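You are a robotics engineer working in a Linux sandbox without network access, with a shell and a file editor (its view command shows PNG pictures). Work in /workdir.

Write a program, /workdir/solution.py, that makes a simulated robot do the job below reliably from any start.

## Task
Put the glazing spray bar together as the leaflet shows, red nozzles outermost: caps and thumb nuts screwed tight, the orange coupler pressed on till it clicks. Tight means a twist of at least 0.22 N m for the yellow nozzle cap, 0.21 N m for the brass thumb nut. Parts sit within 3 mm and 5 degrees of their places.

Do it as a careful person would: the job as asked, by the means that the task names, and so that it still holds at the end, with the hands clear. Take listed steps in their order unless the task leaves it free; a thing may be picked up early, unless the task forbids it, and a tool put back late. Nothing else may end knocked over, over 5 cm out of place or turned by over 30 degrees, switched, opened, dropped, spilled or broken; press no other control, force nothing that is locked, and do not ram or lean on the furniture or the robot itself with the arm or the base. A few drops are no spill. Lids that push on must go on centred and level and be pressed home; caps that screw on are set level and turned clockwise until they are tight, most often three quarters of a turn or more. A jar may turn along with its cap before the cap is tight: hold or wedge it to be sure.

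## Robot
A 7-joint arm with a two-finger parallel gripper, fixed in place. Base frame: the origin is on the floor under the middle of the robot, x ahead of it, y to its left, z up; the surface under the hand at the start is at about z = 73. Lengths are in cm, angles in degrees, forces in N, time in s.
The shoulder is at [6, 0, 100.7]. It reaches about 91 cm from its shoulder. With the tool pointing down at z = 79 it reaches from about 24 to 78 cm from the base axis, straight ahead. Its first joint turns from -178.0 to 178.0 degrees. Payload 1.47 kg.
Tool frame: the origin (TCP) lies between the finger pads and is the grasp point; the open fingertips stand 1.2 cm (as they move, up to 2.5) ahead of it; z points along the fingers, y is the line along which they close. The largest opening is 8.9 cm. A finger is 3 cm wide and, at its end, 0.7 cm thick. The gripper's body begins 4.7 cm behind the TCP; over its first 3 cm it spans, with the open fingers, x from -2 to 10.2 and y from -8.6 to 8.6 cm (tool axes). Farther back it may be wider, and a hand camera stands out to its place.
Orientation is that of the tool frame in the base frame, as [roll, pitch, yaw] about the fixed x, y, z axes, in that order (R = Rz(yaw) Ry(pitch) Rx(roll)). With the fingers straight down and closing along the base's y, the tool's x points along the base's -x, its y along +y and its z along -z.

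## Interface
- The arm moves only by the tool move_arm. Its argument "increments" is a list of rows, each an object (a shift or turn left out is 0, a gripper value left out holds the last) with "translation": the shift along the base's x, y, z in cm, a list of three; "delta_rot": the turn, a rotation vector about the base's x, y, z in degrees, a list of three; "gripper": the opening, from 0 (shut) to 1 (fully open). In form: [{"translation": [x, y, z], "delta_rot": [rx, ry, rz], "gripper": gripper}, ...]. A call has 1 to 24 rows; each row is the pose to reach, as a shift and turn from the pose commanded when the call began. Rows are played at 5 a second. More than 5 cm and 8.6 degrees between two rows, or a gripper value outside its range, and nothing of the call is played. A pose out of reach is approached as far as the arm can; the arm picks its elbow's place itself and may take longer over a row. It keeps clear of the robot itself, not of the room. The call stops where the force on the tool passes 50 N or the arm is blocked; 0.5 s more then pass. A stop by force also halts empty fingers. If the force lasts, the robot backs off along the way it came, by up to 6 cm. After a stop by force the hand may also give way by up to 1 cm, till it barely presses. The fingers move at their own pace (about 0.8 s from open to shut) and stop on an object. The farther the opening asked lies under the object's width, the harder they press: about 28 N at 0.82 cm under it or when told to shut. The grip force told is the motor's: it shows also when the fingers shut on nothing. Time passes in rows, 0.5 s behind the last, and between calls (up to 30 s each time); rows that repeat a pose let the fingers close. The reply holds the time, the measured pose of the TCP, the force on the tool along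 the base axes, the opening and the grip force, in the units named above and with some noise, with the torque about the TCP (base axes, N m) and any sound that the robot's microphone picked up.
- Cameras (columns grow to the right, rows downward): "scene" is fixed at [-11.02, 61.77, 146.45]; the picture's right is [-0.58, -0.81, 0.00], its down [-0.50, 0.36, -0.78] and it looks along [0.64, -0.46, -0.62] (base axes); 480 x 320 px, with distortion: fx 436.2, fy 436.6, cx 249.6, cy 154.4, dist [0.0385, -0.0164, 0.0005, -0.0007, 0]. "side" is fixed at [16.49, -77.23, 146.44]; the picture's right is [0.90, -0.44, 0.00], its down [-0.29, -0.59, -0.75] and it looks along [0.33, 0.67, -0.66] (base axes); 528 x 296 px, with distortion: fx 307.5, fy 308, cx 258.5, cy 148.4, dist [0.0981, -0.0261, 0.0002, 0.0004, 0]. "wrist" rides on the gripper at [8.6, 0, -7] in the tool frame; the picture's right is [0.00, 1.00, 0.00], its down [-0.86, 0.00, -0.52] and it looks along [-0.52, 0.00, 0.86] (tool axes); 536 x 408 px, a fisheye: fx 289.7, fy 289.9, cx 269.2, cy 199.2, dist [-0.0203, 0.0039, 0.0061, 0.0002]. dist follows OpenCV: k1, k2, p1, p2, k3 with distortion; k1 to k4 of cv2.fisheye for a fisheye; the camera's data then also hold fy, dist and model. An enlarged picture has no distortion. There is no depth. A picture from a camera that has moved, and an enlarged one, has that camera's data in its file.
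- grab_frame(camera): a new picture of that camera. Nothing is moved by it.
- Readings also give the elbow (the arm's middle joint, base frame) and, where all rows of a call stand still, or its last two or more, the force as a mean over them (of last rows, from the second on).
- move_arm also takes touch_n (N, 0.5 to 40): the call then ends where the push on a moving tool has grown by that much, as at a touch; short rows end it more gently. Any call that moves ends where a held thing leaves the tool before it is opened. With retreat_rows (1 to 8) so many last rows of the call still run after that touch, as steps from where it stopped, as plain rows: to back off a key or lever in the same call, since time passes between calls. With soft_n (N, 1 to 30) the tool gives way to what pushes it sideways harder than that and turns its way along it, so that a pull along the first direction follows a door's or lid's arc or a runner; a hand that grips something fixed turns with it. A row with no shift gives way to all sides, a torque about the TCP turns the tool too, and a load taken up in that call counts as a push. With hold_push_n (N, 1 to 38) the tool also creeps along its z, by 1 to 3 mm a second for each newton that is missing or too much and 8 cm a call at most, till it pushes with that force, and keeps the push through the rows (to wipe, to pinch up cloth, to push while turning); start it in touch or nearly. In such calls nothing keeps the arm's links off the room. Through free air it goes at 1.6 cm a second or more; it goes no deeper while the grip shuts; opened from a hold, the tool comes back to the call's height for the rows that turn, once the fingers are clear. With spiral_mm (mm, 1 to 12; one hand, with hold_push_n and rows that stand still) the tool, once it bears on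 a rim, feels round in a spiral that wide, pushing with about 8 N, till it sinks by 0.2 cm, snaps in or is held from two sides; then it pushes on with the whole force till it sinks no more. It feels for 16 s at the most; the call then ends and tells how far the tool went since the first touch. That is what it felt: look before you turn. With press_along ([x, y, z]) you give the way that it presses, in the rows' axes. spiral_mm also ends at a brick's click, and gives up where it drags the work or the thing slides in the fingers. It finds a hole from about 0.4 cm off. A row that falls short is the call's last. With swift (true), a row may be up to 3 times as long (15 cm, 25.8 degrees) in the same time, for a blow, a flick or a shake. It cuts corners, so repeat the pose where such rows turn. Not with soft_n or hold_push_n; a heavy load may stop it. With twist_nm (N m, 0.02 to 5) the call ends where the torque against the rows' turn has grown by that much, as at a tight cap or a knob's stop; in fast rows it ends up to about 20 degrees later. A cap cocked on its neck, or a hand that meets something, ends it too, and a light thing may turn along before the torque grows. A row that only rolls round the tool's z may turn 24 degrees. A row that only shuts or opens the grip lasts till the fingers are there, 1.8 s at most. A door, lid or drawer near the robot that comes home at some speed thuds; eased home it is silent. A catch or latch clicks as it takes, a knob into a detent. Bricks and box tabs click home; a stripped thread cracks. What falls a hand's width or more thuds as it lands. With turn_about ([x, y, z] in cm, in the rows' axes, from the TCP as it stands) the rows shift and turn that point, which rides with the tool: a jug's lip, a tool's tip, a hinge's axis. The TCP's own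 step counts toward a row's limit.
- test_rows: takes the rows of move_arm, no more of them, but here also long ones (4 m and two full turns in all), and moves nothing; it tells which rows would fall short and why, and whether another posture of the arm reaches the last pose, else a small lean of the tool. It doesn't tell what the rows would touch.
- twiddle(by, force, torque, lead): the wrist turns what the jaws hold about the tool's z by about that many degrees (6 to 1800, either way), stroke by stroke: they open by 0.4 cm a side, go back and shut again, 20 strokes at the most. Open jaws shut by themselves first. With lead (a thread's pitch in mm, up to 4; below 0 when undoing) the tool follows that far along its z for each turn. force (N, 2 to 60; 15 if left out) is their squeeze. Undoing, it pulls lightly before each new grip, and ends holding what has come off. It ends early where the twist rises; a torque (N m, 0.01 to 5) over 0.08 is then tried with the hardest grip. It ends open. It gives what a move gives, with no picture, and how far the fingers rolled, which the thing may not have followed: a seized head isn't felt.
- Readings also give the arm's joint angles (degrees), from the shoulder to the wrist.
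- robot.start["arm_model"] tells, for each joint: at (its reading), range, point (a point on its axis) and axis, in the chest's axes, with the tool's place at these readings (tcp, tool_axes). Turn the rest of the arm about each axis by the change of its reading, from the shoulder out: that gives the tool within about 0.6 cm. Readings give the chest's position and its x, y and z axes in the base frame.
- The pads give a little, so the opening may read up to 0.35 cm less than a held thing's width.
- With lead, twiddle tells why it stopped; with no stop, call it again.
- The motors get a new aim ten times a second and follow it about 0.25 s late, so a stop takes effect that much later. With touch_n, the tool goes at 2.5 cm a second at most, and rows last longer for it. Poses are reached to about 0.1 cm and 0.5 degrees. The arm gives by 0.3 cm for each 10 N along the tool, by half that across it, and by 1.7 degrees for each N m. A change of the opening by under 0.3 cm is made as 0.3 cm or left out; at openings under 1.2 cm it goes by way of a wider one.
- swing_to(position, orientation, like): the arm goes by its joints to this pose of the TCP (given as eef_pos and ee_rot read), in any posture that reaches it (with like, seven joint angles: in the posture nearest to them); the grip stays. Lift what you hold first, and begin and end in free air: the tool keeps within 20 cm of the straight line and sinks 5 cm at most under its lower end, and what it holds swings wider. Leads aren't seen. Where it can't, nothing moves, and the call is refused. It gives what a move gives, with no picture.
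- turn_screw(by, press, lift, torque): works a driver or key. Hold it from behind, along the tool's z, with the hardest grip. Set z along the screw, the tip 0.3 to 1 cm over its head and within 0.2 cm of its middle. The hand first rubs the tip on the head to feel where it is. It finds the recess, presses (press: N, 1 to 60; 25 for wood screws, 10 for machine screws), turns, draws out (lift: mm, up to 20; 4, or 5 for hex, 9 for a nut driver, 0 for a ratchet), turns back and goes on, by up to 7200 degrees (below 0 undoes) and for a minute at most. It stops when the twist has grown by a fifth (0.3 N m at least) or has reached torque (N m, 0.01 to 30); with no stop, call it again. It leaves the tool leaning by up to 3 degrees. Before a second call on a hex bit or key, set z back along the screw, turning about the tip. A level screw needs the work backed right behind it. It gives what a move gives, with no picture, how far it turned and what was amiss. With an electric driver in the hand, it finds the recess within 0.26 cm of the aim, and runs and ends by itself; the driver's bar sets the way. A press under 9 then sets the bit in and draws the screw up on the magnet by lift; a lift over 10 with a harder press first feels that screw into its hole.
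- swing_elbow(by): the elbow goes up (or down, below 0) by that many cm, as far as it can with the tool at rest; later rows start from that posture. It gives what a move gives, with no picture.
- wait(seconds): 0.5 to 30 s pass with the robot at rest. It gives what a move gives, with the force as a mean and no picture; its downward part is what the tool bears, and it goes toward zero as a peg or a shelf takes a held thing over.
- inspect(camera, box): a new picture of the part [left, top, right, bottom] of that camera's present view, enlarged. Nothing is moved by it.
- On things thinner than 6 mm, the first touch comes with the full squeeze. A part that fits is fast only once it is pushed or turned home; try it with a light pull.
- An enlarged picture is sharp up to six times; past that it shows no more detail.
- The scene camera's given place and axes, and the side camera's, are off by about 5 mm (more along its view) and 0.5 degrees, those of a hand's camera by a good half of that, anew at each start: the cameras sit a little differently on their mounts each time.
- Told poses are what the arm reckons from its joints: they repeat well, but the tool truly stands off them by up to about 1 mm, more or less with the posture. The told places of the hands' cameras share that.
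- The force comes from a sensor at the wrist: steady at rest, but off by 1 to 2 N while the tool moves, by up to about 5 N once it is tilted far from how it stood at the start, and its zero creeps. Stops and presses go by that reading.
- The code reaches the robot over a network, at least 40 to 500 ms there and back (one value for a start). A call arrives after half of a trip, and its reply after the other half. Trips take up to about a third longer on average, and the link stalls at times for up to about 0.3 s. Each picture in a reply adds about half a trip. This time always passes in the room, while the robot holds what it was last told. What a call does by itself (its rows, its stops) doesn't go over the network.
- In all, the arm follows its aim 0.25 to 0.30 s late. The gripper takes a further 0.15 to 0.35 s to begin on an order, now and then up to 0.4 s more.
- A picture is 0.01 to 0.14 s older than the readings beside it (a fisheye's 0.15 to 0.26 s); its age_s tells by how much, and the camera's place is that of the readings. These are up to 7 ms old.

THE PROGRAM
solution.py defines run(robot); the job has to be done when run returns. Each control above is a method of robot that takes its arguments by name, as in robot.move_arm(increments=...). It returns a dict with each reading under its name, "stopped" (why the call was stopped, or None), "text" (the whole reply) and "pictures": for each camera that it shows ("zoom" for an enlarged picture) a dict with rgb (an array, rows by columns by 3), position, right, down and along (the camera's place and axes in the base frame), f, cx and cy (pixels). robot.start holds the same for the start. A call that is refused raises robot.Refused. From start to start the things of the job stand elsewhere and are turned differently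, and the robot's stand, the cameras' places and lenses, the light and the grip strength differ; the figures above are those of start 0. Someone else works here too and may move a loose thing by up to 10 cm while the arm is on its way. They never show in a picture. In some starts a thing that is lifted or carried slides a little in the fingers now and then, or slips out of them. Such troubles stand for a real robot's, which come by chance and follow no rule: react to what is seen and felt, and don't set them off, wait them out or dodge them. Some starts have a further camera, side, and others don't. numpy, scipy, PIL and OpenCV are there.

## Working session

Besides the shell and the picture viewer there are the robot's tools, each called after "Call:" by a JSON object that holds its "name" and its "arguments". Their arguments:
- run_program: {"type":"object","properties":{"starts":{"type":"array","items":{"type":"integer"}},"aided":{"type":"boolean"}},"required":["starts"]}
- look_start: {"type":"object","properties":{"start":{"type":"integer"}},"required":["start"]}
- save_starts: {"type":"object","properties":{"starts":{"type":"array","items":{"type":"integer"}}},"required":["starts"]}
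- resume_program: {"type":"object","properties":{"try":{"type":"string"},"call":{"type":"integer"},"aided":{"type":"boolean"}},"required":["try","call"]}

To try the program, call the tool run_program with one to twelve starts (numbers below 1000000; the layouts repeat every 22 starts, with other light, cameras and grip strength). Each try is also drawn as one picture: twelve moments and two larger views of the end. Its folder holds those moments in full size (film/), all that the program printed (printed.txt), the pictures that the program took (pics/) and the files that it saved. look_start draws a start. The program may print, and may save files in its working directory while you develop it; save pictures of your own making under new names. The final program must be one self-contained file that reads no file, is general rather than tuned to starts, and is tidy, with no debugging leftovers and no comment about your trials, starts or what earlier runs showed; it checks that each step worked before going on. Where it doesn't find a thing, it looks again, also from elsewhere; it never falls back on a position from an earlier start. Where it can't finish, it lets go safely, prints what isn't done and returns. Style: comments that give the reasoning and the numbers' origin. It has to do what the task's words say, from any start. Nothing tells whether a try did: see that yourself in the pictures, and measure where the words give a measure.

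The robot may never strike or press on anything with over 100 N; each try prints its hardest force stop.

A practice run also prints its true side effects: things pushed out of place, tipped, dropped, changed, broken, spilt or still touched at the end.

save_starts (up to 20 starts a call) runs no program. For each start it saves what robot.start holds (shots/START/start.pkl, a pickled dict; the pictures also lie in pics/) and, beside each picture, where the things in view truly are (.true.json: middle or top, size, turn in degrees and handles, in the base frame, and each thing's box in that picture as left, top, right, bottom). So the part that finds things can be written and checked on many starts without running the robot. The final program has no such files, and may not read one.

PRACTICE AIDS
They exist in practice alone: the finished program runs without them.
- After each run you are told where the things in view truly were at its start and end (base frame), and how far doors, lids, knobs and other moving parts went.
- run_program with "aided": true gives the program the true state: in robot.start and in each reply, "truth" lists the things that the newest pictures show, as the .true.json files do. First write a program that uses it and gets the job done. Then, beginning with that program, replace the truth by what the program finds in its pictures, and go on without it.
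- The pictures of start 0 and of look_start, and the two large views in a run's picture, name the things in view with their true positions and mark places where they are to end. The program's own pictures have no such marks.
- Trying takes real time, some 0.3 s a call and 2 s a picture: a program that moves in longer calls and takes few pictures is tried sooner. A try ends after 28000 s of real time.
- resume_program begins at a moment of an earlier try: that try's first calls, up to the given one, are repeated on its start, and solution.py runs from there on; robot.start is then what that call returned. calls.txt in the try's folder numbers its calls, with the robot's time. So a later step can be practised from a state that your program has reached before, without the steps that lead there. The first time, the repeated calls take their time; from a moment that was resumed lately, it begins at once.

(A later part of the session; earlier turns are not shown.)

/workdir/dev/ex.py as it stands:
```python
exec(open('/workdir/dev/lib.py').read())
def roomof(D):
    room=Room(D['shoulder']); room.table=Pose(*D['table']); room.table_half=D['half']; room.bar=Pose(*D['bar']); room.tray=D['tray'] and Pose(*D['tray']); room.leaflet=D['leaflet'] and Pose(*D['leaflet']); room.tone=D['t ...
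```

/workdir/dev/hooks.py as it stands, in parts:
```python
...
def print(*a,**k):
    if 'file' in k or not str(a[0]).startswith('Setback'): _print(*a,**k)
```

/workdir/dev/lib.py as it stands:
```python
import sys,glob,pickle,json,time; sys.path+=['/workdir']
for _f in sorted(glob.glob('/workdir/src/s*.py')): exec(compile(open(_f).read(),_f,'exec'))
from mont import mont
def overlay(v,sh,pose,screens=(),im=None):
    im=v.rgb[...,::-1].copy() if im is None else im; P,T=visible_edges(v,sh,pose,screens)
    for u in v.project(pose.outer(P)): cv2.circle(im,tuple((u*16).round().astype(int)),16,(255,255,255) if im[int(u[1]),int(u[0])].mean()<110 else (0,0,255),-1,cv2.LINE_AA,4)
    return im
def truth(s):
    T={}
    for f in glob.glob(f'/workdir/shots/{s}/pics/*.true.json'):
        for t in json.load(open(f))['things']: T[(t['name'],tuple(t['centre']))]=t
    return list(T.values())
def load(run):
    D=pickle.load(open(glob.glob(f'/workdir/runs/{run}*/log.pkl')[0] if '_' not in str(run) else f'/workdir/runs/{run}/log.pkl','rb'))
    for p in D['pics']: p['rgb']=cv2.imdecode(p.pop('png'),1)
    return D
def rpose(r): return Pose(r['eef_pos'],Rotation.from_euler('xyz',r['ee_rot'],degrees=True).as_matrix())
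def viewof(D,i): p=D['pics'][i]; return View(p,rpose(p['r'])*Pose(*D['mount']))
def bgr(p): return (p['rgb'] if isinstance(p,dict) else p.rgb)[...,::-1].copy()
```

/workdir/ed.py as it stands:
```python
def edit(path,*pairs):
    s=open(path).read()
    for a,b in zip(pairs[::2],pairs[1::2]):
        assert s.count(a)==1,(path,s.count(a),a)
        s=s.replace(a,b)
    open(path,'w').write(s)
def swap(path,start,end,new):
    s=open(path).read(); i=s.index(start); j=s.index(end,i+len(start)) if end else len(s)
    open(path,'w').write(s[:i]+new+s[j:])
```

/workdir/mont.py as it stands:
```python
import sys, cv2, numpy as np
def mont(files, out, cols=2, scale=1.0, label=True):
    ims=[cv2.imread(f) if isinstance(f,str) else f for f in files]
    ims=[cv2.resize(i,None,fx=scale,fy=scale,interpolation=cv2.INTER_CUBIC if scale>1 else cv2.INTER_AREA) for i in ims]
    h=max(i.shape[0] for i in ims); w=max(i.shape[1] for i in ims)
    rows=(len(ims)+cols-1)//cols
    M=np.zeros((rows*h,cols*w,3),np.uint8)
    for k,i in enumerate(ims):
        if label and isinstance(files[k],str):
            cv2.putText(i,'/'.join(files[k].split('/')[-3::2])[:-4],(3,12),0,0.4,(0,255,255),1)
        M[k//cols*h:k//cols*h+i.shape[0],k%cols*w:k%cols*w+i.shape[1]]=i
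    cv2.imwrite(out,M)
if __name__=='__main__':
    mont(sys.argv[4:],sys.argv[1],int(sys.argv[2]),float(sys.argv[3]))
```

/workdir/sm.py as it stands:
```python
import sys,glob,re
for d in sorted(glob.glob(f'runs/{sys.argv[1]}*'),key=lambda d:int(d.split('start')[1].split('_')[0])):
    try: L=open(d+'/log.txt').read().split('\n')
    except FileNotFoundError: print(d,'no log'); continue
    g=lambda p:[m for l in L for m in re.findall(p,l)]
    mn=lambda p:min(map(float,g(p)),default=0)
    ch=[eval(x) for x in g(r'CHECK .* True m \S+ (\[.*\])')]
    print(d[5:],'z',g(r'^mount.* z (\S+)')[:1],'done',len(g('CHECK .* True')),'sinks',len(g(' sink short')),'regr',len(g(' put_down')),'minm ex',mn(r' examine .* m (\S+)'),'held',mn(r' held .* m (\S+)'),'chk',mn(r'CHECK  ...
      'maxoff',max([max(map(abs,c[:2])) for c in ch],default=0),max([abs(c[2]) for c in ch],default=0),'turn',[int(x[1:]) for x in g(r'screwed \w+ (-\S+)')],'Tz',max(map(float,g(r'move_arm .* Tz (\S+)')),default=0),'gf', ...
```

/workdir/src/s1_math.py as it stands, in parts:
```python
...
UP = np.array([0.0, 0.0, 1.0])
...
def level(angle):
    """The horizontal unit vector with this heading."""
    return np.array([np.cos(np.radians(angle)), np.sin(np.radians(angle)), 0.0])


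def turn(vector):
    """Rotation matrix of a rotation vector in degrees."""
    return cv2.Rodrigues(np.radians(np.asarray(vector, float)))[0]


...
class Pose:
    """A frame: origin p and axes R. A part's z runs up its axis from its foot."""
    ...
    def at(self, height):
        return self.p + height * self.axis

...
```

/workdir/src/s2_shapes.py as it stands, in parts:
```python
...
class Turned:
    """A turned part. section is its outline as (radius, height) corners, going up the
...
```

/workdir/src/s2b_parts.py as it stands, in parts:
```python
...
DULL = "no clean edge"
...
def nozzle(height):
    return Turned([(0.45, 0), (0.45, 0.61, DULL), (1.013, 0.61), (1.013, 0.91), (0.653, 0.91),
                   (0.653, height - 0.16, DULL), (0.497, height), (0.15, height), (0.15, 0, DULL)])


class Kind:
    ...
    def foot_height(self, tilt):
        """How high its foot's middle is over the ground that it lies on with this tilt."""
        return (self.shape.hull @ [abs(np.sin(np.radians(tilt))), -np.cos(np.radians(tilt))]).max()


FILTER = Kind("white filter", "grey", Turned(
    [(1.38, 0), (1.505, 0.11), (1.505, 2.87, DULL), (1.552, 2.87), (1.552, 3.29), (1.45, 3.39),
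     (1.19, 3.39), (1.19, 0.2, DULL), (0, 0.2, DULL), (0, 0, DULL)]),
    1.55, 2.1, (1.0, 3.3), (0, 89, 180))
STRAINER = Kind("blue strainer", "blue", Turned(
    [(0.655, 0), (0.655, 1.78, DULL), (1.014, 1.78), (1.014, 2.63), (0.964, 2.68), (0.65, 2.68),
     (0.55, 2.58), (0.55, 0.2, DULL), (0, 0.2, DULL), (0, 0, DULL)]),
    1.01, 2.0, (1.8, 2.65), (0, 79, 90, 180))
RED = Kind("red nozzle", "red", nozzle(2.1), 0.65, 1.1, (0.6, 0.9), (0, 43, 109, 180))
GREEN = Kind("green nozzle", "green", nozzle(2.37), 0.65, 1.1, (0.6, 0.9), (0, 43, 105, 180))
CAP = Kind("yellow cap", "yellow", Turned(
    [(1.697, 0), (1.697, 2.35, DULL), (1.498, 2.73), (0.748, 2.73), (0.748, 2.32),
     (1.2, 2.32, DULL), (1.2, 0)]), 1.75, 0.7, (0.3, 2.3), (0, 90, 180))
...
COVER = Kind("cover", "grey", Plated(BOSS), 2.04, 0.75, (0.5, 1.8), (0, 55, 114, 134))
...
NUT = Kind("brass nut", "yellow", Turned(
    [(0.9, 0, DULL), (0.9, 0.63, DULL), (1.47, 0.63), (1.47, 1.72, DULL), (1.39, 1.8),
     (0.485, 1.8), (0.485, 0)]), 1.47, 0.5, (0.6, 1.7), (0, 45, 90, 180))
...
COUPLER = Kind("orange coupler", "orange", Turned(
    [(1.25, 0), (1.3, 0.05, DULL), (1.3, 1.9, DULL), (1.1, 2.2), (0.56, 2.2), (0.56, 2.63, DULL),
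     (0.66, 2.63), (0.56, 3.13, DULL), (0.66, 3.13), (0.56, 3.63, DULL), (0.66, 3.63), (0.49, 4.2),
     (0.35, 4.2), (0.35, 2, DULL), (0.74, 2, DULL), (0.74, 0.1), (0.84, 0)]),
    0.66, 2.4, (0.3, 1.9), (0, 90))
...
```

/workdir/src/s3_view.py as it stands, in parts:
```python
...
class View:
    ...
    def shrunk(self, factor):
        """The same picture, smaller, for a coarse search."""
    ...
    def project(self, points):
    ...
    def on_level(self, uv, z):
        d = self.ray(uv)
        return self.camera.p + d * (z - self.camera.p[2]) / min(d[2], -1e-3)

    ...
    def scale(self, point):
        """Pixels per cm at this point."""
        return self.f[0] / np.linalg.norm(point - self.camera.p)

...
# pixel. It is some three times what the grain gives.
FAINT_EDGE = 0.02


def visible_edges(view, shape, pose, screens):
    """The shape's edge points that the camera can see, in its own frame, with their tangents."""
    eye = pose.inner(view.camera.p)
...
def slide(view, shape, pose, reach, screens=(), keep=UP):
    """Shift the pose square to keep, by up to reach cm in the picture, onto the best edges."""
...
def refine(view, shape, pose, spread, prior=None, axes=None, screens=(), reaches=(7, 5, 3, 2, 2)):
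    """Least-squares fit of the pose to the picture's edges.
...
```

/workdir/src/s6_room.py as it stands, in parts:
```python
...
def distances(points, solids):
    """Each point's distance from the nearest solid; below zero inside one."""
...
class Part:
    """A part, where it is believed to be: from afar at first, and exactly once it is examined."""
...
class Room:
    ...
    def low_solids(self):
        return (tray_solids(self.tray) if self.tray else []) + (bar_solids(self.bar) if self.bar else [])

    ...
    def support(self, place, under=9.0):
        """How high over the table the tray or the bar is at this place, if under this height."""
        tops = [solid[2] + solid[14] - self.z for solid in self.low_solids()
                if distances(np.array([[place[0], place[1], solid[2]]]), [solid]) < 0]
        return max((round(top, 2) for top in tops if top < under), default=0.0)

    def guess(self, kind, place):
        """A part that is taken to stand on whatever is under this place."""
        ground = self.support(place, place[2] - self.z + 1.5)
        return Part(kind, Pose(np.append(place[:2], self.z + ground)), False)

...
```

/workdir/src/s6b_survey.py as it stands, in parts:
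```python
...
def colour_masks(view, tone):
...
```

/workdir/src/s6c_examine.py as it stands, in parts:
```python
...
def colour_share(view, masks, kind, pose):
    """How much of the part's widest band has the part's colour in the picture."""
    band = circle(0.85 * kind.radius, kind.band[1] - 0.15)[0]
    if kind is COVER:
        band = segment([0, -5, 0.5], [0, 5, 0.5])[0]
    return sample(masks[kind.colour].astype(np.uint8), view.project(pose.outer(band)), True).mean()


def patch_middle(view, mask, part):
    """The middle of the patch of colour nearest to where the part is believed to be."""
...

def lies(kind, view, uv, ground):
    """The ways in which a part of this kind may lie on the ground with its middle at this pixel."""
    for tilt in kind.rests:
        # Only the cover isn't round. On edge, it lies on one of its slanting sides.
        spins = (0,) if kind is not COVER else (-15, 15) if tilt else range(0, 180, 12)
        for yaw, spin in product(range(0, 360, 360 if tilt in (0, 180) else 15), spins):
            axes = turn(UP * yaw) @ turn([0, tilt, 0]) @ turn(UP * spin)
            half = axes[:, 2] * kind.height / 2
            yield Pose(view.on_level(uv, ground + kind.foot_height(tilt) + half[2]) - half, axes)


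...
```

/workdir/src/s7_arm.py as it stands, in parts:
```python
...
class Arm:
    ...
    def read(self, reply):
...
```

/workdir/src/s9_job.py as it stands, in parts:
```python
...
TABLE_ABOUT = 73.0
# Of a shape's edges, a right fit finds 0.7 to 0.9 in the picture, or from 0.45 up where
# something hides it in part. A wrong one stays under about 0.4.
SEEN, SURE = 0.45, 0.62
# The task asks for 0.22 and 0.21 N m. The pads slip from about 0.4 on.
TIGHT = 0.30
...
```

Call:
{"name": "run_program", "arguments": {"starts": [22,24,25,26,28,29,31,33]}}

```text
start 22: the program ran to its end; ended at 1581 s after 968 calls; force stops 0; side effects: none; picture: runs/023_start22/film.png
truly, at the start (base frame, cm): steel spray bar middle [57.9, -0.5, 76.8], turned -91.0 degrees; blue strainer middle [70.3, 36.4, 74.3], turned 7.0 degrees; red nozzle middle [71.6, 17.5, 74.0], turned -19.0 degrees; blue strainer middle [57.4, 19.9, 74.3], turned -125.0 degrees; green nozzle middle [38.3, 16.5, 74.2], turned 154.0 degrees; blue strainer middle [55.3, 52.4, 74.3], turned 43.0 degrees; green nozzle middle [46.9, -1.6, 74.2], turned 128.0 degrees; blue strainer middle [69.4, 9.6, 74.3], turned -125.0 degrees; red nozzle middle [64.9, 48.3, 74.0], turned -91.0 degrees; white filter middle [45.3, -10.6, 74.7], turned 99.0 degrees; filter cover middle [47.8, -24.8, 74.7], turned -84.0 degrees; yellow nozzle cap middle [45.8, 38.4, 74.4], turned -18.0 degrees; yellow nozzle cap middle [46.2, 7.3, 74.4], turned 161.0 degrees; yellow nozzle cap middle [47.1, 27.2, 74.4], turned 74.0 degrees; yellow nozzle cap middle [82.4, 18.1, 74.4], turned 37.0 degrees; brass thumb nut middle [58.8, -48.5, 73.9], turned -142.0 degrees
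truly, at the end (base frame, cm): steel spray bar middle [57.9, -0.5, 76.8], turned -91.0 degrees; blue strainer middle [58.0, 0.2, 79.5], turned -127.0 degrees; red nozzle middle [57.9, -6.2, 81.3], turned -41.0 degrees; blue strainer middle [58.0, 6.7, 79.5], turned -98.0 degrees; green nozzle middle [58.0, 6.7, 81.5], turned 134.0 degrees; blue strainer middle [57.9, -6.2, 79.5], turned -9.0 degrees; green nozzle middle [58.0, 0.2, 81.5], turned 130.0 degrees; blue strainer middle [58.2, 13.3, 79.5], turned -149.0 degrees; red nozzle middle [63.7, 26.2, 75.9], turned -14.0 degrees; white filter middle [57.7, -14.7, 78.9], turned 83.0 degrees; filter cover middle [47.8, -24.8, 74.7], turned -84.0 degrees; yellow nozzle cap middle [45.8, 38.4, 74.4], turned -18.0 degrees; yellow nozzle cap middle [46.2, 7.3, 74.4], turned 161.0 degrees; yellow nozzle cap middle [47.1, 27.2, 74.4], turned 74.0 degrees; yellow nozzle cap middle [82.4, 18.1, 74.4], turned 37.0 degrees; brass thumb nut middle [58.8, -48.5, 73.9], turned -142.0 degrees
Not done: red nozzle, yellow cap, yellow cap, yellow cap, yellow cap, cover, brass nut, brass nut, orange coupler.

start 24: the program ran to its end; ended at 1919 s after 892 calls; force stops 0; side effects: none; picture: runs/023_start24/film.png
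truly, at the start (base frame, cm): steel spray bar middle [39.5, 8.5, 76.8], turned -90.0 degrees; blue strainer middle [35.4, 47.4, 74.3], turned -174.0 degrees; red nozzle middle [39.5, 45.5, 74.0], turned 46.0 degrees; blue strainer middle [41.1, 63.0, 74.3], turned 33.0 degrees; green nozzle middle [31.8, 31.4, 74.2], turned -93.0 degrees; blue strainer middle [43.8, 31.8, 74.3], turned 84.0 degrees; green nozzle middle [23.5, 39.2, 74.2], turned -105.0 degrees; blue strainer middle [50.5, 57.9, 74.3], turned -83.0 degrees; red nozzle middle [27.0, 27.1, 74.0], turned -49.0 degrees; white filter middle [25.4, -27.0, 74.7], turned 152.0 degrees; filter cover middle [58.0, -24.3, 74.7], turned -103.0 degrees; yellow nozzle cap middle [24.9, 55.8, 74.4], turned 132.0 degrees; yellow nozzle cap middle [66.6, 40.2, 74.4], turned 121.0 degrees; yellow nozzle cap middle [54.5, 10.9, 74.4], turned -148.0 degrees; yellow nozzle cap middle [61.9, 47.0, 74.4], turned -56.0 degrees; brass thumb nut middle [39.9, -25.8, 73.9], turned -109.0 degrees
truly, at the end (base frame, cm): steel spray bar middle [39.5, 8.4, 76.8], turned -90.0 degrees; blue strainer middle [39.5, 15.7, 79.5], turned 167.0 degrees; red nozzle middle [39.5, 22.2, 81.3], turned 18.0 degrees; blue strainer middle [39.5, 22.2, 79.5], turned 143.0 degrees; green nozzle middle [39.5, 15.7, 81.5], turned -119.0 degrees; blue strainer middle [39.6, 9.2, 79.5], turned 149.0 degrees; green nozzle middle [39.6, 9.2, 81.5], turned -156.0 degrees; blue strainer middle [39.6, 2.7, 79.5], turned 68.0 degrees; red nozzle middle [39.6, 2.7, 81.3], turned -96.0 degrees; white filter middle [39.6, -5.8, 78.9], turned -172.0 degrees; filter cover middle [39.6, -5.8, 80.9], turned -90.0 degrees; yellow nozzle cap middle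 [39.5, 15.7, 80.2], turned 155.0 degrees; yellow nozzle cap middle [39.5, 9.2, 80.2], turned 152.0 degrees; yellow nozzle cap middle [39.5, 22.2, 80.2], turned -56.0 degrees; yellow nozzle cap middle [39.6, 2.7, 80.2], turned -72.0 degrees; brass thumb nut middle [33.5, -5.8, 80.5], turned 82.0 degrees
The spray bar is put together.

start 25: the program ran to its end; ended at 1857 s after 1044 calls; force stops 0; side effects: none; picture: runs/023_start25/film.png
truly, at the start (base frame, cm): steel spray bar middle [37.7, 38.7, 76.8], turned -45.0 degrees; blue strainer middle [4.3, 59.7, 74.3], turned -139.0 degrees; red nozzle middle [-3.6, 68.7, 74.0], turned 107.0 degrees; blue strainer middle [29.2, 70.7, 74.3], turned -100.0 degrees; green nozzle middle [25.0, 73.7, 74.2], turned -96.0 degrees; blue strainer middle [55.8, 39.3, 74.3], turned -77.0 degrees; green nozzle middle [4.4, 50.8, 74.2], turned 96.0 degrees; blue strainer middle [13.2, 35.8, 74.3], turned 18.0 degrees; red nozzle middle [6.7, 54.1, 74.0], turned -30.0 degrees; white filter middle [58.4, 30.6, 74.7], turned -16.0 degrees; filter cover middle [47.0, 14.1, 74.7], turned -23.0 degrees; yellow nozzle cap middle [1.5, 63.9, 74.4], turned -136.0 degrees; yellow nozzle cap middle [14.6, 45.4, 74.4], turned 34.0 degrees; yellow nozzle cap middle [16.7, 79.9, 74.4], turned 7.0 degrees; yellow nozzle cap middle [21.6, 26.6, 74.4], turned -96.0 degrees; brass thumb nut middle [69.5, 26.7, 73.9], turned 77.0 degrees
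truly, at the end (base frame, cm): steel spray bar middle [37.6, 38.7, 76.8], turned -45.0 degrees; blue strainer middle [37.1, 39.3, 79.5], turned -89.0 degrees; red nozzle middle [41.6, 34.7, 81.3], turned 53.0 degrees; blue strainer middle [41.6, 34.7, 79.5], turned -127.0 degrees; green nozzle middle [37.2, 39.3, 81.5], turned -125.0 degrees; blue strainer middle [27.9, 48.4, 79.5], turned 94.0 degrees; green nozzle middle [32.5, 43.9, 81.5], turned 64.0 degrees; blue strainer middle [32.5, 43.9, 79.5], turned 0.0 degrees; red nozzle middle [27.9, 48.4, 81.3], turned -54.0 degrees; white filter middle [47.7, 28.6, 78.9], turned -27.0 degrees; filter cover middle [47.7, 28.6, 80.9], turned -45.0 degrees; yellow nozzle cap middle [37.1, 39.2, 80.2], turned -115.0 degrees; yellow nozzle cap middle [32.5, 43.8, 80.2], turned 84.0 degrees; yellow nozzle cap middle [41.7, 34.7, 80.2], turned 120.0 degrees; yellow nozzle cap middle [27.9, 48.4, 80.2], turned -22.0 degrees; brass thumb nut middle [43.4, 24.3, 80.5], turned -64.0 degrees
The spray bar is put together.

start 26: the program ran to its end; ended at 1472 s after 811 calls; force stops 0; side effects: none; picture: runs/023_start26/film.png
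truly, at the start (base frame, cm): steel spray bar middle [54.8, 0.5, 76.8], turned -24.0 degrees; blue strainer middle [57.5, 17.5, 74.3], turned -24.0 degrees; red nozzle middle [50.0, 20.4, 74.0], turned -61.0 degrees; blue strainer middle [73.5, 22.2, 74.3], turned -141.0 degrees; green nozzle middle [38.4, 25.8, 74.2], turned 86.0 degrees; blue strainer middle [39.6, 35.1, 74.3], turned 175.0 degrees; green nozzle middle [64.5, 25.4, 74.2], turned -17.0 degrees; blue strainer middle [72.4, 37.7, 74.3], turned -5.0 degrees; red nozzle middle [45.6, 21.6, 74.0], turned -73.0 degrees; white filter middle [47.3, -33.6, 74.7], turned 107.0 degrees; filter cover middle [69.5, -33.3, 74.7], turned -69.0 degrees; yellow nozzle cap middle [57.1, 52.2, 74.4], turned 131.0 degrees; yellow nozzle cap middle [39.2, 46.4, 74.4], turned 21.0 degrees; yellow nozzle cap middle [46.3, 27.6, 74.4], turned -4.0 degrees; yellow nozzle cap middle [46.1, 44.0, 74.4], turned 61.0 degrees; brass thumb nut middle [57.0, -37.8, 73.9], turned 97.0 degrees
truly, at the end (base frame, cm): steel spray bar middle [54.8, 0.5, 76.8], turned -24.0 degrees; blue strainer middle [54.1, 0.8, 79.5], turned -39.0 degrees; red nozzle middle [60.1, -1.9, 81.3], turned -88.0 degrees; blue strainer middle [60.1, -1.8, 79.5], turned 66.0 degrees; green nozzle middle [48.2, 3.4, 81.5], turned 52.0 degrees; blue strainer middle [42.2, 6.0, 79.5], turned 140.0 degrees; green nozzle middle [54.1, 0.8, 81.5], turned -47.0 degrees; blue strainer middle [48.2, 3.4, 79.5], turned 110.0 degrees; red nozzle middle [42.3, 6.0, 81.3], turned -93.0 degrees; white filter middle [67.8, -5.2, 78.9], turned 141.0 degrees; filter cover middle [67.7, -5.2, 80.9], turned 156.0 degrees; yellow nozzle cap middle [60.0, -1.8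, 80.2], turned 95.0 degrees; yellow nozzle cap middle [42.2, 6.0, 80.2], turned 36.0 degrees; yellow nozzle cap middle [48.1, 3.4, 80.2], turned 39.0 degrees; yellow nozzle cap middle [54.1, 0.8, 80.2], turned 66.0 degrees; brass thumb nut middle [70.3, 0.3, 80.5], turned -70.0 degrees
The spray bar is put together.

start 28: the program ran to its end; ended at 1629 s after 914 calls; force stops 0; side effects: none; picture: runs/023_start28/film.png
truly, at the start (base frame, cm): steel spray bar middle [54.6, -2.1, 76.8], turned -92.0 degrees; blue strainer middle [53.0, 48.0, 74.3], turned 179.0 degrees; red nozzle middle [31.5, 38.5, 74.0], turned -123.0 degrees; blue strainer middle [42.2, 28.3, 74.3], turned 173.0 degrees; green nozzle middle [36.6, 35.3, 74.2], turned 12.0 degrees; blue strainer middle [66.0, 42.3, 74.3], turned -72.0 degrees; green nozzle middle [62.4, 20.5, 74.2], turned 55.0 degrees; blue strainer middle [69.8, 35.7, 74.3], turned -13.0 degrees; red nozzle middle [59.3, 38.1, 75.8], turned -171.0 degrees; white filter middle [57.4, -39.2, 74.7], turned -65.0 degrees; filter cover middle [73.3, -26.4, 74.7], turned -152.0 degrees; yellow nozzle cap middle [46.5, 38.7, 74.4], turned 113.0 degrees; yellow nozzle cap middle [47.6, 48.4, 74.4], turned -57.0 degrees; yellow nozzle cap middle [34.1, -2.3, 74.4], turned -53.0 degrees; yellow nozzle cap middle [35.6, 6.6, 74.4], turned 115.0 degrees; brass thumb nut middle [38.1, -11.1, 73.9], turned 91.0 degrees
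truly, at the end (base frame, cm): steel spray bar middle [54.6, -2.1, 76.8], turned -92.0 degrees; blue strainer middle [54.9, 5.1, 79.5], turned 138.0 degrees; red nozzle middle [55.2, 11.6, 81.3], turned -166.0 degrees; blue strainer middle [55.2, 11.6, 79.5], turned 157.0 degrees; green nozzle middle [54.9, 5.2, 81.5], turned -34.0 degrees; blue strainer middle [54.4, -7.9, 79.5], turned 66.0 degrees; green nozzle middle [54.7, -1.3, 81.5], turned 33.0 degrees; blue strainer middle [54.7, -1.3, 79.5], turned -34.0 degrees; red nozzle middle [54.4, -7.9, 81.3], turned 142.0 degrees; white filter middle [54.1, -16.3, 78.9], turned -44.0 degrees; filter cover middle [54.1, -16.3, 80.9], turned 87.0 degrees; yellow nozzle cap middle [55.1, 11.7, 80.2], turned -137.0 degrees; yellow nozzle cap middle [54.9, 5.2, 80.2], turned -19.0 degrees; yellow nozzle cap middle [54.6, -1.3, 80.2], turned 27.0 degrees; yellow nozzle cap middle [54.4, -7.8, 80.2], turned 147.0 degrees; brass thumb nut middle [48.0, -16.1, 80.5], turned -132.0 degrees
The spray bar is put together.

start 29: the program ran to its end; ended at 1661 s after 891 calls; force stops 0; side effects: none; picture: runs/023_start29/film.png
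truly, at the start (base frame, cm): steel spray bar middle [54.1, 4.5, 76.8], turned -86.0 degrees; blue strainer middle [64.0, 35.6, 74.3], turned -159.0 degrees; red nozzle middle [49.6, 25.4, 74.0], turned 54.0 degrees; blue strainer middle [50.4, 55.8, 74.3], turned 65.0 degrees; green nozzle middle [55.4, 52.0, 74.2], turned 66.0 degrees; blue strainer middle [39.0, 50.3, 74.3], turned 169.0 degrees; green nozzle middle [33.6, 51.9, 74.2], turned -178.0 degrees; blue strainer middle [29.5, 19.7, 74.3], turned 132.0 degrees; red nozzle middle [33.8, 10.1, 74.0], turned 39.0 degrees; white filter middle [28.2, -22.8, 74.7], turned -169.0 degrees; filter cover middle [38.6, -16.8, 74.7], turned -12.0 degrees; yellow nozzle cap middle [31.6, 27.1, 74.4], turned 36.0 degrees; yellow nozzle cap middle [35.0, 33.4, 74.4], turned -171.0 degrees; yellow nozzle cap middle [41.3, 33.5, 74.4], turned 93.0 degrees; yellow nozzle cap middle [35.4, -4.3, 74.4], turned 112.0 degrees; brass thumb nut middle [49.9, -20.4, 73.9], turned -117.0 degrees
truly, at the end (base frame, cm): steel spray bar middle [54.0, 4.5, 76.8], turned -86.0 degrees; blue strainer middle [54.5, -1.2, 79.5], turned -86.0 degrees; red nozzle middle [54.5, -1.2, 81.3], turned 21.0 degrees; blue strainer middle [54.0, 5.3, 79.5], turned 26.0 degrees; green nozzle middle [54.1, 5.3, 81.5], turned 26.0 degrees; blue strainer middle [53.6, 11.8, 79.5], turned 137.0 degrees; green nozzle middle [53.6, 11.8, 81.5], turned 133.0 degrees; blue strainer middle [53.1, 18.3, 79.5], turned 124.0 degrees; red nozzle middle [53.1, 18.3, 81.3], turned 28.0 degrees; white filter middle [55.1, -9.6, 78.9], turned -134.0 degrees; filter cover middle [55.0, -9.6, 80.9], turned -86.0 degrees; yellow nozzle cap middle [54.0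, 5.3, 80.2], turned 65.0 degrees; yellow nozzle cap middle [53.0, 18.3, 80.2], turned -128.0 degrees; yellow nozzle cap middle [53.5, 11.8, 80.2], turned 70.0 degrees; yellow nozzle cap middle [54.5, -1.2, 80.2], turned 163.0 degrees; brass thumb nut middle [61.2, -9.2, 80.5], turned 77.0 degrees
The spray bar is put together.

start 31: the program ran to its end; ended at 1782 s after 894 calls; force stops 0; side effects: none; picture: runs/023_start31/film.png
truly, at the start (base frame, cm): steel spray bar middle [46.2, 26.5, 76.8], turned -49.0 degrees; blue strainer middle [21.9, 42.9, 74.3], turned -27.0 degrees; red nozzle middle [12.2, 63.0, 74.1], turned 100.0 degrees; blue strainer middle [32.5, 46.4, 74.3], turned -113.0 degrees; green nozzle middle [12.4, 55.7, 74.2], turned -144.0 degrees; blue strainer middle [8.5, 40.2, 74.3], turned -92.0 degrees; green nozzle middle [50.7, 43.6, 74.2], turned -72.0 degrees; blue strainer middle [14.1, 47.4, 74.3], turned -10.0 degrees; red nozzle middle [39.3, 52.5, 74.0], turned -67.0 degrees; white filter middle [65.7, 15.9, 74.7], turned -38.0 degrees; filter cover middle [81.1, 26.2, 74.7], turned -138.0 degrees; yellow nozzle cap middle [18.1, 24.6, 74.4], turned -5.0 degrees; yellow nozzle cap middle [4.7, 68.8, 74.4], turned -44.0 degrees; yellow nozzle cap middle [27.7, 65.2, 74.4], turned 136.0 degrees; yellow nozzle cap middle [31.1, 17.7, 74.4], turned 57.0 degrees; brass thumb nut middle [64.7, 2.2, 73.9], turned 6.0 degrees
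truly, at the end (base frame, cm): steel spray bar middle [46.2, 26.5, 76.8], turned -49.0 degrees; blue strainer middle [41.5, 32.0, 79.5], turned -46.0 degrees; red nozzle middle [37.3, 36.9, 81.3], turned 67.0 degrees; blue strainer middle [37.2, 36.9, 79.5], turned -73.0 degrees; green nozzle middle [41.5, 32.1, 81.5], turned 166.0 degrees; green nozzle middle [45.8, 27.1, 81.5], turned -83.0 degrees; red nozzle middle [50.0, 22.1, 81.3], turned -101.0 degrees; white filter middle [55.5, 15.8, 79.0], turned -50.0 degrees; filter cover middle [55.4, 15.8, 80.9], turned 131.0 degrees; yellow nozzle cap middle [37.2, 36.9, 80.2], turned 55.0 degrees; yellow nozzle cap middle [45.7, 27.1, 80.2], turned -14.0 degrees; yellow nozzle cap middle [49.9, 22.2, 80.2], turned -143.0 degrees; yellow nozzle cap middle [41.4, 32.0, 80.2], turned 137.0 degrees; brass thumb nut middle [60.1, 19.7, 80.5], turned -133.0 degrees; brass thumb nut middle [50.9, 11.8, 80.5], turned -163.0 degrees; orange hose coupler middle [55.4, 15.8, 83.3], turned -21.0 degrees
The spray bar is put together.

start 33: the program ran to its end; ended at 1616 s after 816 calls; force stops 0; side effects: none; picture: runs/023_start33/film.png
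truly, at the start (base frame, cm): steel spray bar middle [42.8, 27.5, 76.8], turned 74.0 degrees; blue strainer middle [26.6, 35.6, 74.3], turned 151.0 degrees; red nozzle middle [3.7, 60.0, 74.0], turned 14.0 degrees; blue strainer middle [0.5, 51.2, 74.3], turned 83.0 degrees; green nozzle middle [31.0, 57.6, 74.2], turned -159.0 degrees; blue strainer middle [11.2, 54.5, 74.3], turned 69.0 degrees; green nozzle middle [8.3, 58.8, 74.2], turned 140.0 degrees; blue strainer middle [15.3, 51.1, 74.3], turned 21.0 degrees; red nozzle middle [7.4, 41.2, 74.0], turned 83.0 degrees; white filter middle [56.9, -4.5, 74.7], turned -165.0 degrees; filter cover middle [67.7, 19.1, 74.7], turned 113.0 degrees; yellow nozzle cap middle [36.4, 48.7, 74.4], turned -61.0 degrees; yellow nozzle cap middle [25.2, 73.8, 74.4], turned -19.0 degrees; yellow nozzle cap middle [30.2, 41.9, 74.4], turned 150.0 degrees; yellow nozzle cap middle [32.9, 67.0, 74.4], turned -166.0 degrees; brass thumb nut middle [71.7, 8.8, 73.9], turned -31.0 degrees
truly, at the end (base frame, cm): steel spray bar middle [42.8, 27.5, 76.8], turned 74.0 degrees; red nozzle middle [44.5, 32.9, 81.3], turned -38.0 degrees; blue strainer middle [39.2, 14.2, 79.5], turned 14.0 degrees; blue strainer middle [42.7, 26.7, 79.5], turned 29.0 degrees; blue strainer middle [44.4, 32.9, 79.5], turned 62.0 degrees; white filter middle [46.7, 41.1, 78.9], turned -120.0 degrees; filter cover middle [46.7, 41.1, 80.9], turned 75.0 degrees; yellow nozzle cap middle [40.9, 20.4, 80.2], turned -19.0 degrees; yellow nozzle cap middle [44.4, 33.0, 80.2], turned 67.0 degrees; yellow nozzle cap middle [39.1, 14.2, 80.2], turned -176.0 degrees; yellow nozzle cap middle [42.6, 26.7, 80.2], turned -125.0 degrees; brass thumb nut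 middle [40.8, 42.8, 80.5], turned 114.0 degrees; brass thumb nut middle [52.6, 39.5, 80.5], turned 37.0 degrees; orange hose coupler middle [46.7, 41.1, 83.3], turned -106.0 degrees; leaflet middle [63.8, 56.7, 86.3], turned -49.0 degrees; white nozzle rack middle [23.3, 55.9, 74.2], turned -45.0 degrees
The spray bar is put together.
```

```bash
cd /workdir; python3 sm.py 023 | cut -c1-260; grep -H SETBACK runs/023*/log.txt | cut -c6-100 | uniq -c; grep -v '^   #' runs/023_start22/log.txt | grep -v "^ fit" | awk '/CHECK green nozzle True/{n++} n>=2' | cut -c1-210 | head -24
```

```text
023_start22 z ['73.01'] done 8 sinks 8 regr 5 minm ex 0.343 held 0.27 chk 0.713 maxoff 0.13 0.07 turn [] Tz 0.03 gf 28.6 heard [] noway 0
023_start24 z ['73.04'] done 17 sinks 17 regr 9 minm ex 0.018 held 0.24 chk 0.664 maxoff 0.08 0.13 turn [1083, 1085, 1084, 1087, 2187, 2161] Tz 0.44 gf 28.9 heard ['snap'] noway 0
023_start25 z ['73.03'] done 17 sinks 17 regr 8 minm ex 0.72 held 0.31 chk 0.657 maxoff 0.2 0.11 turn [1087, 1093, 1083, 1087, 2168, 2173] Tz 0.37 gf 28.6 heard ['snap'] noway 0
023_start26 z ['73.071'] done 17 sinks 21 regr 4 minm ex 0.712 held 0.25 chk 0.641 maxoff 0.12 0.12 turn [1084, 1083, 1085, 1083, 2177, 2177] Tz 0.39 gf 28.8 heard ['snap'] noway 0
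023_start28 z ['73.12'] done 17 sinks 25 regr 4 minm ex 0.73 held 0.24 chk 0.602 maxoff 0.13 0.15 turn [1093, 1084, 1095, 1082, 2183, 2189] Tz 0.39 gf 28.7 heard ['snap'] noway 0
023_start29 z ['73.05'] done 17 sinks 17 regr 3 minm ex 0.483 held 0.22 chk 0.306 maxoff 0.12 0.12 turn [1086, 1086, 1086, 1083, 2170, 2179] Tz 0.38 gf 28.7 heard ['snap'] noway 1
023_start31 z ['73.03'] done 17 sinks 17 regr 3 minm ex 0.549 held 0.18 chk 0.595 maxoff 0.15 0.14 turn [1096, 1084, 1086, 1086, 2170, 2164] Tz 0.32 gf 28.6 heard ['snap'] noway 1
023_start33 z ['73.091'] done 17 sinks 17 regr 5 minm ex 0.599 held 0.22 chk 0.623 maxoff 0.09 0.14 turn [1083, 1088, 1084, 1090, 2168, 2169] Tz 0.38 gf 28.9 heard ['snap'] noway 0
      1 023_start22/log.txt:SETBACK the fingers missed the blue strainer
      1 023_start22/log.txt:SETBACK the red nozzle slipped out of the fingers
     13 023_start22/log.txt:SETBACK the red nozzle isn't where it was
      1 023_start24/log.txt:SETBACK the blue strainer isn't where it was
      2 023_start25/log.txt:SETBACK the blue strainer slipped out of the fingers
      1 023_start25/log.txt:SETBACK the brass nut slipped out of the fingers
      1 023_start28/log.txt:SETBACK the fingers missed the white filter
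      1 023_start29/log.txt:SETBACK the brass nut slipped out of the fingers
      1 023_start31/log.txt:SETBACK the fingers missed the blue strainer
      1 023_start31/log.txt:SETBACK the fingers met something on their way to the blue strainer
CHECK green nozzle True m 0.764 [-0.09, 0.05, 0.03] 0.324
 examine red nozzle [64.10 25.90 75.41 t0.0 y0] -> red nozzle [63.89 25.90 75.36 t4.5 y-0] m 0.368 pic 96 0.6s
 examine red nozzle [64.10 25.90 75.41 t0.0 y0] -> red nozzle [63.53 26.29 75.48 t5.7 y-0] m 0.408 pic 97 0.6s
 examine red nozzle [64.10 25.90 75.41 t0.0 y0] -> red nozzle [64.60 25.39 76.61 t111.4 y-31] m 0.381 pic 98 0.6s
SETBACK the red nozzle isn't where it was
SURVEY bar [57.65 -14.81 73.01 t0.0 y89] tray [60.95 32.90 73.01 t0.0 y90] leaflet [77.75 -9.10 73.01 t0.0 y4] 10 gre(48,-25) yel(82,18) ora(50,-48) yel(46,39) yel(47,27) yel(59,-49) yel(71,-6) yel(47,7) red(64
bar [57.65 -14.81 73.01 t0.0 y89]
 examine red nozzle [63.75 25.90 75.41 t0.0 y0] -> red nozzle [64.83 26.60 77.01 t107.8 y42] m 0.389 pic 109 0.5s
 examine red nozzle [63.75 25.90 75.41 t0.0 y0] -> red nozzle [64.12 25.61 75.46 t50.2 y134] m 0.451 pic 110 0.5s
 examine red nozzle [63.75 25.90 75.41 t0.0 y0] -> red nozzle [63.94 25.54 77.93 t174.3 y-180] m 0.36 pic 111 0.5s
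SETBACK the red nozzle isn't where it was
SURVEY bar [57.65 -14.81 73.01 t0.0 y89] tray [60.95 32.90 73.01 t0.0 y90] leaflet [77.75 -9.10 73.01 t0.0 y4] 13 gre(48,-25) yel(82,18) ora(50,-48) yel(46,39) yel(46,7) yel(59,-49) yel(47,27) yel(71,-6) yel(59
bar [57.65 -14.81 73.01 t0.0 y89]
 examine red nozzle [63.75 25.90 75.41 t0.0 y0] -> red nozzle [63.57 26.70 77.51 t167.5 y-180] m 0.459 pic 122 0.5s
 examine red nozzle [63.75 25.90 75.41 t0.0 y0] -> red nozzle [64.00 25.72 75.50 t45.4 y127] m 0.408 pic 123 0.6s
 examine red nozzle [63.75 25.90 75.41 t0.0 y0] -> red nozzle [63.62 25.28 76.99 t111.2 y-121] m 0.372 pic 124 0.6s
SETBACK the red nozzle isn't where it was
SURVEY bar [57.65 -14.81 73.01 t0.0 y89] tray [60.60 32.90 73.01 t0.0 y90] leaflet [77.75 -9.45 73.01 t0.0 y4] 11 gre(48,-25) yel(82,18) yel(46,7) yel(46,39) ora(50,-48) yel(47,27) yel(71,-6) yel(59,-49) gre(34
bar [57.65 -14.81 73.01 t0.0 y89]
 examine red nozzle [64.10 25.90 75.41 t0.0 y0] -> red nozzle [63.11 26.10 77.44 t174.1 y180] m 0.462 pic 135 0.6s
 examine red nozzle [64.10 25.90 75.41 t0.0 y0] -> red nozzle [64.11 25.61 75.39 t49.4 y134] m 0.429 pic 136 0.6s
 examine red nozzle [64.10 25.90 75.41 t0.0 y0] -> red nozzle [63.85 25.74 75.83 t1.4 y0] m 0.343 pic 137 0.5s
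SETBACK the red nozzle isn't where it was
SURVEY bar [57.65 -14.81 73.01 t0.0 y89] tray [60.95 32.90 73.01 t0.0 y90] leaflet [77.75 -9.10 73.01 t0.0 y4] 9 gre(48,-25) yel(82,18) ora(50,-48) yel(47,27) yel(46,39) yel(71,-6) yel(59,-49) yel(47,7) red(64,
```

```bash
cd /workdir && python3 - <<'EOF'
exec(open('/workdir/dev/lib.py').read())
D=load('023_start22')
mont([bgr(D['pics'][i])[110:430,110:430] for i in (96,97,98)],'tmp/m.png',3,1.0)
EOF
grep -B12 -A3 "red nozzle slipped" runs/023_start22/log.txt | cut -c1-150 | grep -v "pic "
```

```text
 choose red nozzle [63.2, 15.79, 1.06] 0 tilt 180 yaw 60 w 1.3 o 2.4 after None m 0.00 0.0s
   #321 swing_to  [42.99, 48.62, 82.07] w 2.35 gf 0.0 F [0.5, 0.0, 0.6] Tz 0.0
 choose red nozzle [63.16, 15.81, 1.05] 0 tilt 180 yaw 60 w 1.3 o 2.4 after None m 0.00 0.0s
   #324 move_arm {'touch_n': 4} [43.02, 48.65, 80.41] w 2.35 gf 0.0 F [0.3, -0.1, 0.6] Tz 0.0
   #325 move_arm {'touch_n': 3} [43.06, 48.66, 76.62] w 2.35 gf 0.0 F [0.4, 0.4, 0.8] Tz -0.01
   #326 move_arm  [43.06, 48.66, 76.63] w 1.28 gf 27.9 F [0.4, 0.4, 0.7] Tz 0.0
   #327 move_arm {'touch_n': 6} [43.1, 48.68, 77.61] w 1.28 gf 28.0 F [0.4, -0.2, 0.7] Tz -0.01
   #328 move_arm {'touch_n': 6} [43.11, 48.68, 81.63] w 1.28 gf 27.7 F [0.2, 0.0, 0.5] Tz -0.01
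 grabbed red nozzle hold [0.0, 0.01, 3.62] tool [43.05 48.65 76.59 t180.0 y60] after None drop 0.0 w 1.28
   #329 swing_to  [58.96, 20.99, 87.23] w 0.0 gf 23.2 F [6.4, -8.8, 1.5] Tz -0.05 STOP the held thing left the tool; the commanded pose is now the mea
SETBACK the red nozzle slipped out of the fingers
   #330 move_arm  [57.67, 23.55, 86.79] w 1.08 gf 0.1 F [0.2, -0.2, 0.7] Tz -0.01
   #331 move_arm {'touch_n': 8} [59.27, 20.45, 92.81] w 1.08 gf 0.1 F [0.6, -0.1, 0.2] Tz -0.01
   #332 swing_to  [57.38, 19.78, 97.03] w 1.08 gf 0.0 F [0.8, 0.2, 1.5] Tz -0.01
```

View /workdir/tmp/m.png

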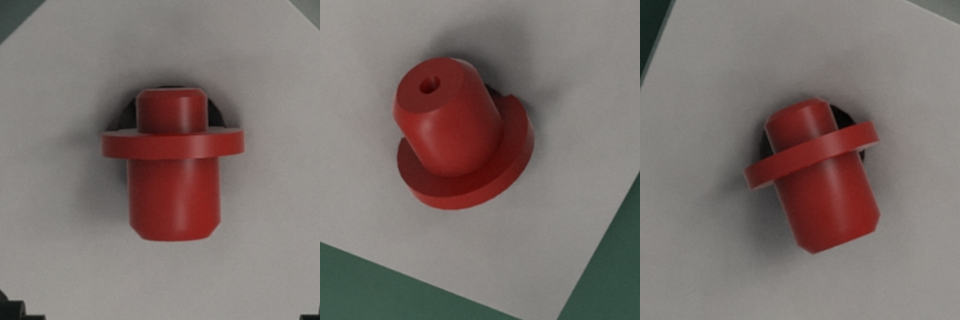

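```bash
cd /workdir && python3 - <<'EOF'
from ed import *
swap('src/s6c_examine.py','def lies(kind',None,'''def lies(kind, view, uv, ground, tilts):
    """The ways in which a part of this kind may lie on the ground with its middle at this pixel."""
    for tilt in tilts:
        # Only the cover isn't round. On edge, it lies on one of its slanting sides.
        spins = (0,) if kind is not COVER else (-15, 15) if tilt else range(0, 180, 12)
        for yaw, spin in product(range(0, 360, 360 if tilt in (0, 180) else 15), spins):
            axes = turn(UP * yaw) @ turn([0, tilt, 0]) @ turn(UP * spin)
            half = axes[:, 2] * kind.height / 2
            yield Pose(view.on_level(uv, ground + kind.foot_height(tilt) + half[2]) - half, axes)


def hangs(kind, place, top):
    """The two ways in which a part may hang in a hole of the tray or the bar; these are 1.5 cm wide."""
    wide = kind.shape.hull[kind.shape.hull[:, 0] > 0.75, 1]
    return [Pose([*place[:2], top - wide.min()]), Pose([*place[:2], top + wide.max()], turn([0, 180, 0]))]


def examine(view, part, room):
    """What the part is and how it lies: (merit, kind, pose). It is sought as it is believed
    to lie, then in its usual ways, then in any way at all."""
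    masks, big = colour_masks(view, room.tone), part.kind is COVER
    kinds = (CAP, NUT) if part.kind.colour == "yellow" else (part.kind,)
    small = view.shrunk(min(1.0, (9.0 if big else 20.0) / view.scale(part.middle)))

    def settle(kind, guess, picture, reaches, free):
        raised = guess.p[2] > room.z + kind.foot_height(guess.tilt) + 0.4
        spread = [2, 2, 0.6 if raised else 0.15, 4, 4, 8 if 5 < guess.tilt < 175 else 0]
        if free:
            spread[3:], reaches = [12, 12, 12], (reaches[0] + 4, reaches[0] + 2) + reaches
        pose, merit = refine(picture, kind.shape, guess, spread, reaches=reaches)
        # The bar's own flange looks like the cover's plate.
        if big and distances(pose.at(0.25)[None], room.low_solids()) < 0:
            merit = 0.0
        return merit * min(1.0, 0.3 + 1.5 * colour_share(view, masks, kind, pose)), kind, pose

    def best(guesses, keep, free=big):
        slid = sorted(((*slide(small, kind.shape, guess, 3.5 if big else 1.7), kind) for kind, guess in guesses),
                      key=lambda found: -found[1])
        coarse = sorted((settle(kind, pose, small, (5, 5, 3, 3, 2) if free else (5, 3, 2), free)
                         for pose, _, kind in slid[:3 * keep]), key=lambda found: -found[0])
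        return max((settle(kind, pose, view, (7, 5, 3, 2, 2), free) for _, kind, pose in coarse[:keep]),
                   key=lambda found: found[0])

    def better(old, new):
        return new if new[0] > old[0] + 0.03 else old

    found = best([(kind, part.pose) for kind in kinds], 2)
    if found[0] > 0.72:
        return found
    uv = view.project(part.middle)
    # The bar is grey too, and would draw a grey patch aside.
    if part.kind.colour != "grey":
        uv = patch_middle(view, masks[part.kind.colour], part)
    tops = {room.z + room.support(part.middle + off * level(angle)) for off in (0, 1) for angle in (0, 90, 180, 270)}
    # The cover may have come down on other parts, or on the studs.
    grounds = tops | {room.z, max(tops) + 1.8 * big}
    guesses = [(kind, pose) for kind in kinds for ground in grounds for pose in lies(kind, view, uv, ground, kind.rests)]
    if max(tops) > room.z:
        guesses += [(kind, pose) for kind in kinds for pose in hangs(kind, part.middle, max(tops))]
    found = better(found, best(guesses, 14 if big else 5, big))
    if found[0] < SURE and not big:
        # It may lean on something, or be half sunk in a hole.
        guesses = [(kind, pose) for kind in kinds for ground in tops | {max(room.z + 0.6, max(tops) - 0.5)}
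                   for pose in lies(kind, view, uv, ground, range(15, 180, 15))]
        found = better(found, best(guesses, 8, True))
    return found
''')
edit('src/s9_job.py','''# Of a shape's edges, a right fit finds 0.7 to 0.9 in the picture, or from 0.45 up where
# something hides it in part. A wrong one stays under about 0.4.
SEEN, SURE = 0.45, 0.62
''','')
edit('src/s3_view.py','''FAINT_EDGE = 0.02
''','''FAINT_EDGE = 0.02
# Of a shape's edges, a right fit finds 0.7 to 0.9 in the picture, or from 0.45 up where
# something hides it in part. A wrong one seldom gets over 0.45.
SEEN, SURE = 0.45, 0.62
''')
edit('src/s2b_parts.py','Turned([(0.45, 0), (0.45, 0.61, DULL)','Turned([(0.45, 0), (0.45, 0.61, DULL)')
EOF
cat > tmp/e.py <<'EOF'
exec(open('/workdir/dev/ex.py').read())
from multiprocessing import Pool
KN={k.name:k for k in(FILTER,STRAINER,RED,GREEN,CAP,COVER,NUT,COUPLER)}
def run(a):
    run,step=a; D=load(run); room=roomof(D); o=[]
    I=[i for i,p in enumerate(D['pics']) if 'kind0' in p and p['merit']<0.62 and p['kind0']!='cover'][::step][:12]
    for i in I:
        p=D['pics'][i]; v=viewof(D,i); t=time.time(); m,k,q=examine(v,Part(KN[p['kind0']],Pose(*p['guess']),False),room)
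        o.append(f"{i} {k.name.split()[-1][:4]} {p['merit']:.2f}>{m:.2f} {q.at(k.height/2).round(1).tolist()} t{q.tilt:.0f} {time.time()-t:.0f}s")
    return run+'\n  '+'\n  '.join(o)
if __name__=='__main__':
    with Pool() as P:
        for r in P.imap(run,[(a.split(':')[0],int(a.split(':')[1])) for a in sys.argv[1:]]): print(r)
EOF
python3 tmp/e.py 023_start22:4 022_start0:7 022_start10:1 022_start5:2
```

```text
023_start22
  96 nozz 0.37>0.43 [64.0, 25.9, 76.2] t156 6s
  110 nozz 0.45>0.52 [63.6, 26.5, 76.7] t165 6s
  124 nozz 0.37>0.37 [63.8, 25.9, 76.0] t176 6s
  148 nozz 0.42>0.43 [62.6, 25.7, 73.8] t114 3s
  162 nozz 0.45>0.50 [63.6, 26.5, 76.6] t167 3s
  176 nozz 0.36>0.36 [63.8, 25.8, 76.9] t2 2s
  200 nozz 0.40>0.50 [63.1, 26.0, 76.6] t168 3s
  214 nozz 0.42>0.52 [63.6, 26.5, 76.7] t167 3s
  228 nozz 0.38>0.41 [63.9, 25.6, 76.8] t165 3s
  252 nozz 0.40>0.40 [63.9, 26.2, 76.3] t47 2s
022_start0
  34 filt 0.27>0.48 [53.7, -8.6, 75.1] t155 9s
  64 filt 0.33>0.53 [58.6, -15.0, 82.2] t159 7s
  71 filt 0.34>0.51 [59.4, -9.9, 79.7] t59 7s
  94 filt 0.29>0.34 [54.1, -8.8, 74.5] t3 3s
  127 filt 0.33>0.46 [53.7, -8.8, 75.1] t154 3s
  144 filt 0.19>0.25 [56.7, -16.8, 75.0] t62 3s
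  154 filt 0.02>0.14 [76.9, -61.9, 75.7] t67 4s
  187 filt 0.23>0.31 [79.4, -65.7, 75.4] t24 3s
  217 filt 0.27>0.36 [61.4, -14.3, 74.6] t86 4s
  224 filt 0.31>0.35 [54.0, -8.9, 75.1] t169 4s
  247 filt 0.27>0.48 [53.7, -8.6, 75.1] t154 4s
022_start10
  34 filt 0.40>0.38 [41.2, -29.5, 74.3] t91 3s
  35 filt 0.29>0.57 [41.5, -29.8, 74.8] t66 3s
  36 filt 0.29>0.55 [41.3, -29.7, 74.6] t90 3s
  50 filt 0.08>0.16 [37.7, -0.3, 75.0] t74 3s
  51 filt 0.10>0.53 [37.3, -0.3, 75.0] t75 4s
  52 filt 0.07>0.16 [40.1, -4.2, 75.3] t76 3s
  63 filt 0.36>0.46 [33.2, -45.1, 81.8] t153 5s
  64 filt 0.36>0.53 [32.7, -44.9, 82.3] t158 4s
  65 filt 0.49>0.45 [34.2, -44.7, 74.7] t85 4s
  66 filt 0.29>0.29 [25.7, -38.8, 74.4] t93 4s
  67 filt 0.21>0.49 [33.0, -48.9, 74.6] t74 4s
  68 filt 0.22>0.26 [30.3, -45.5, 75.3] t62 4s
022_start5
  49 filt 0.46>0.68 [41.2, -22.2, 74.5] t90 6s
  52 filt 0.59>0.72 [37.4, -17.9, 74.5] t90 5s
  55 filt 0.57>0.56 [37.4, -17.8, 74.5] t90 4s
  58 filt 0.61>0.72 [39.2, -14.4, 74.5] t90 0s
  204 cap 0.48>0.48 [36.8, 3.9, 74.4] t178 5s
  209 cap 0.50>0.50 [33.3, 27.5, 74.8] t90 5s
  274 cap 0.19>0.25 [25.7, -68.3, 75.9] t85 5s
  304 nut 0.21>0.21 [23.2, -52.6, 74.5] t92 5s
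  306 nut 0.06>0.20 [21.9, -53.3, 75.4] t71 4s
  323 nut 0.14>0.17 [22.0, -71.3, 74.5] t90 4s
  370 nut 0.60>0.60 [21.8, -73.3, 74.4] t40 5s
  372 cap 0.23>0.23 [25.3, -68.4, 74.7] t91 6s
```

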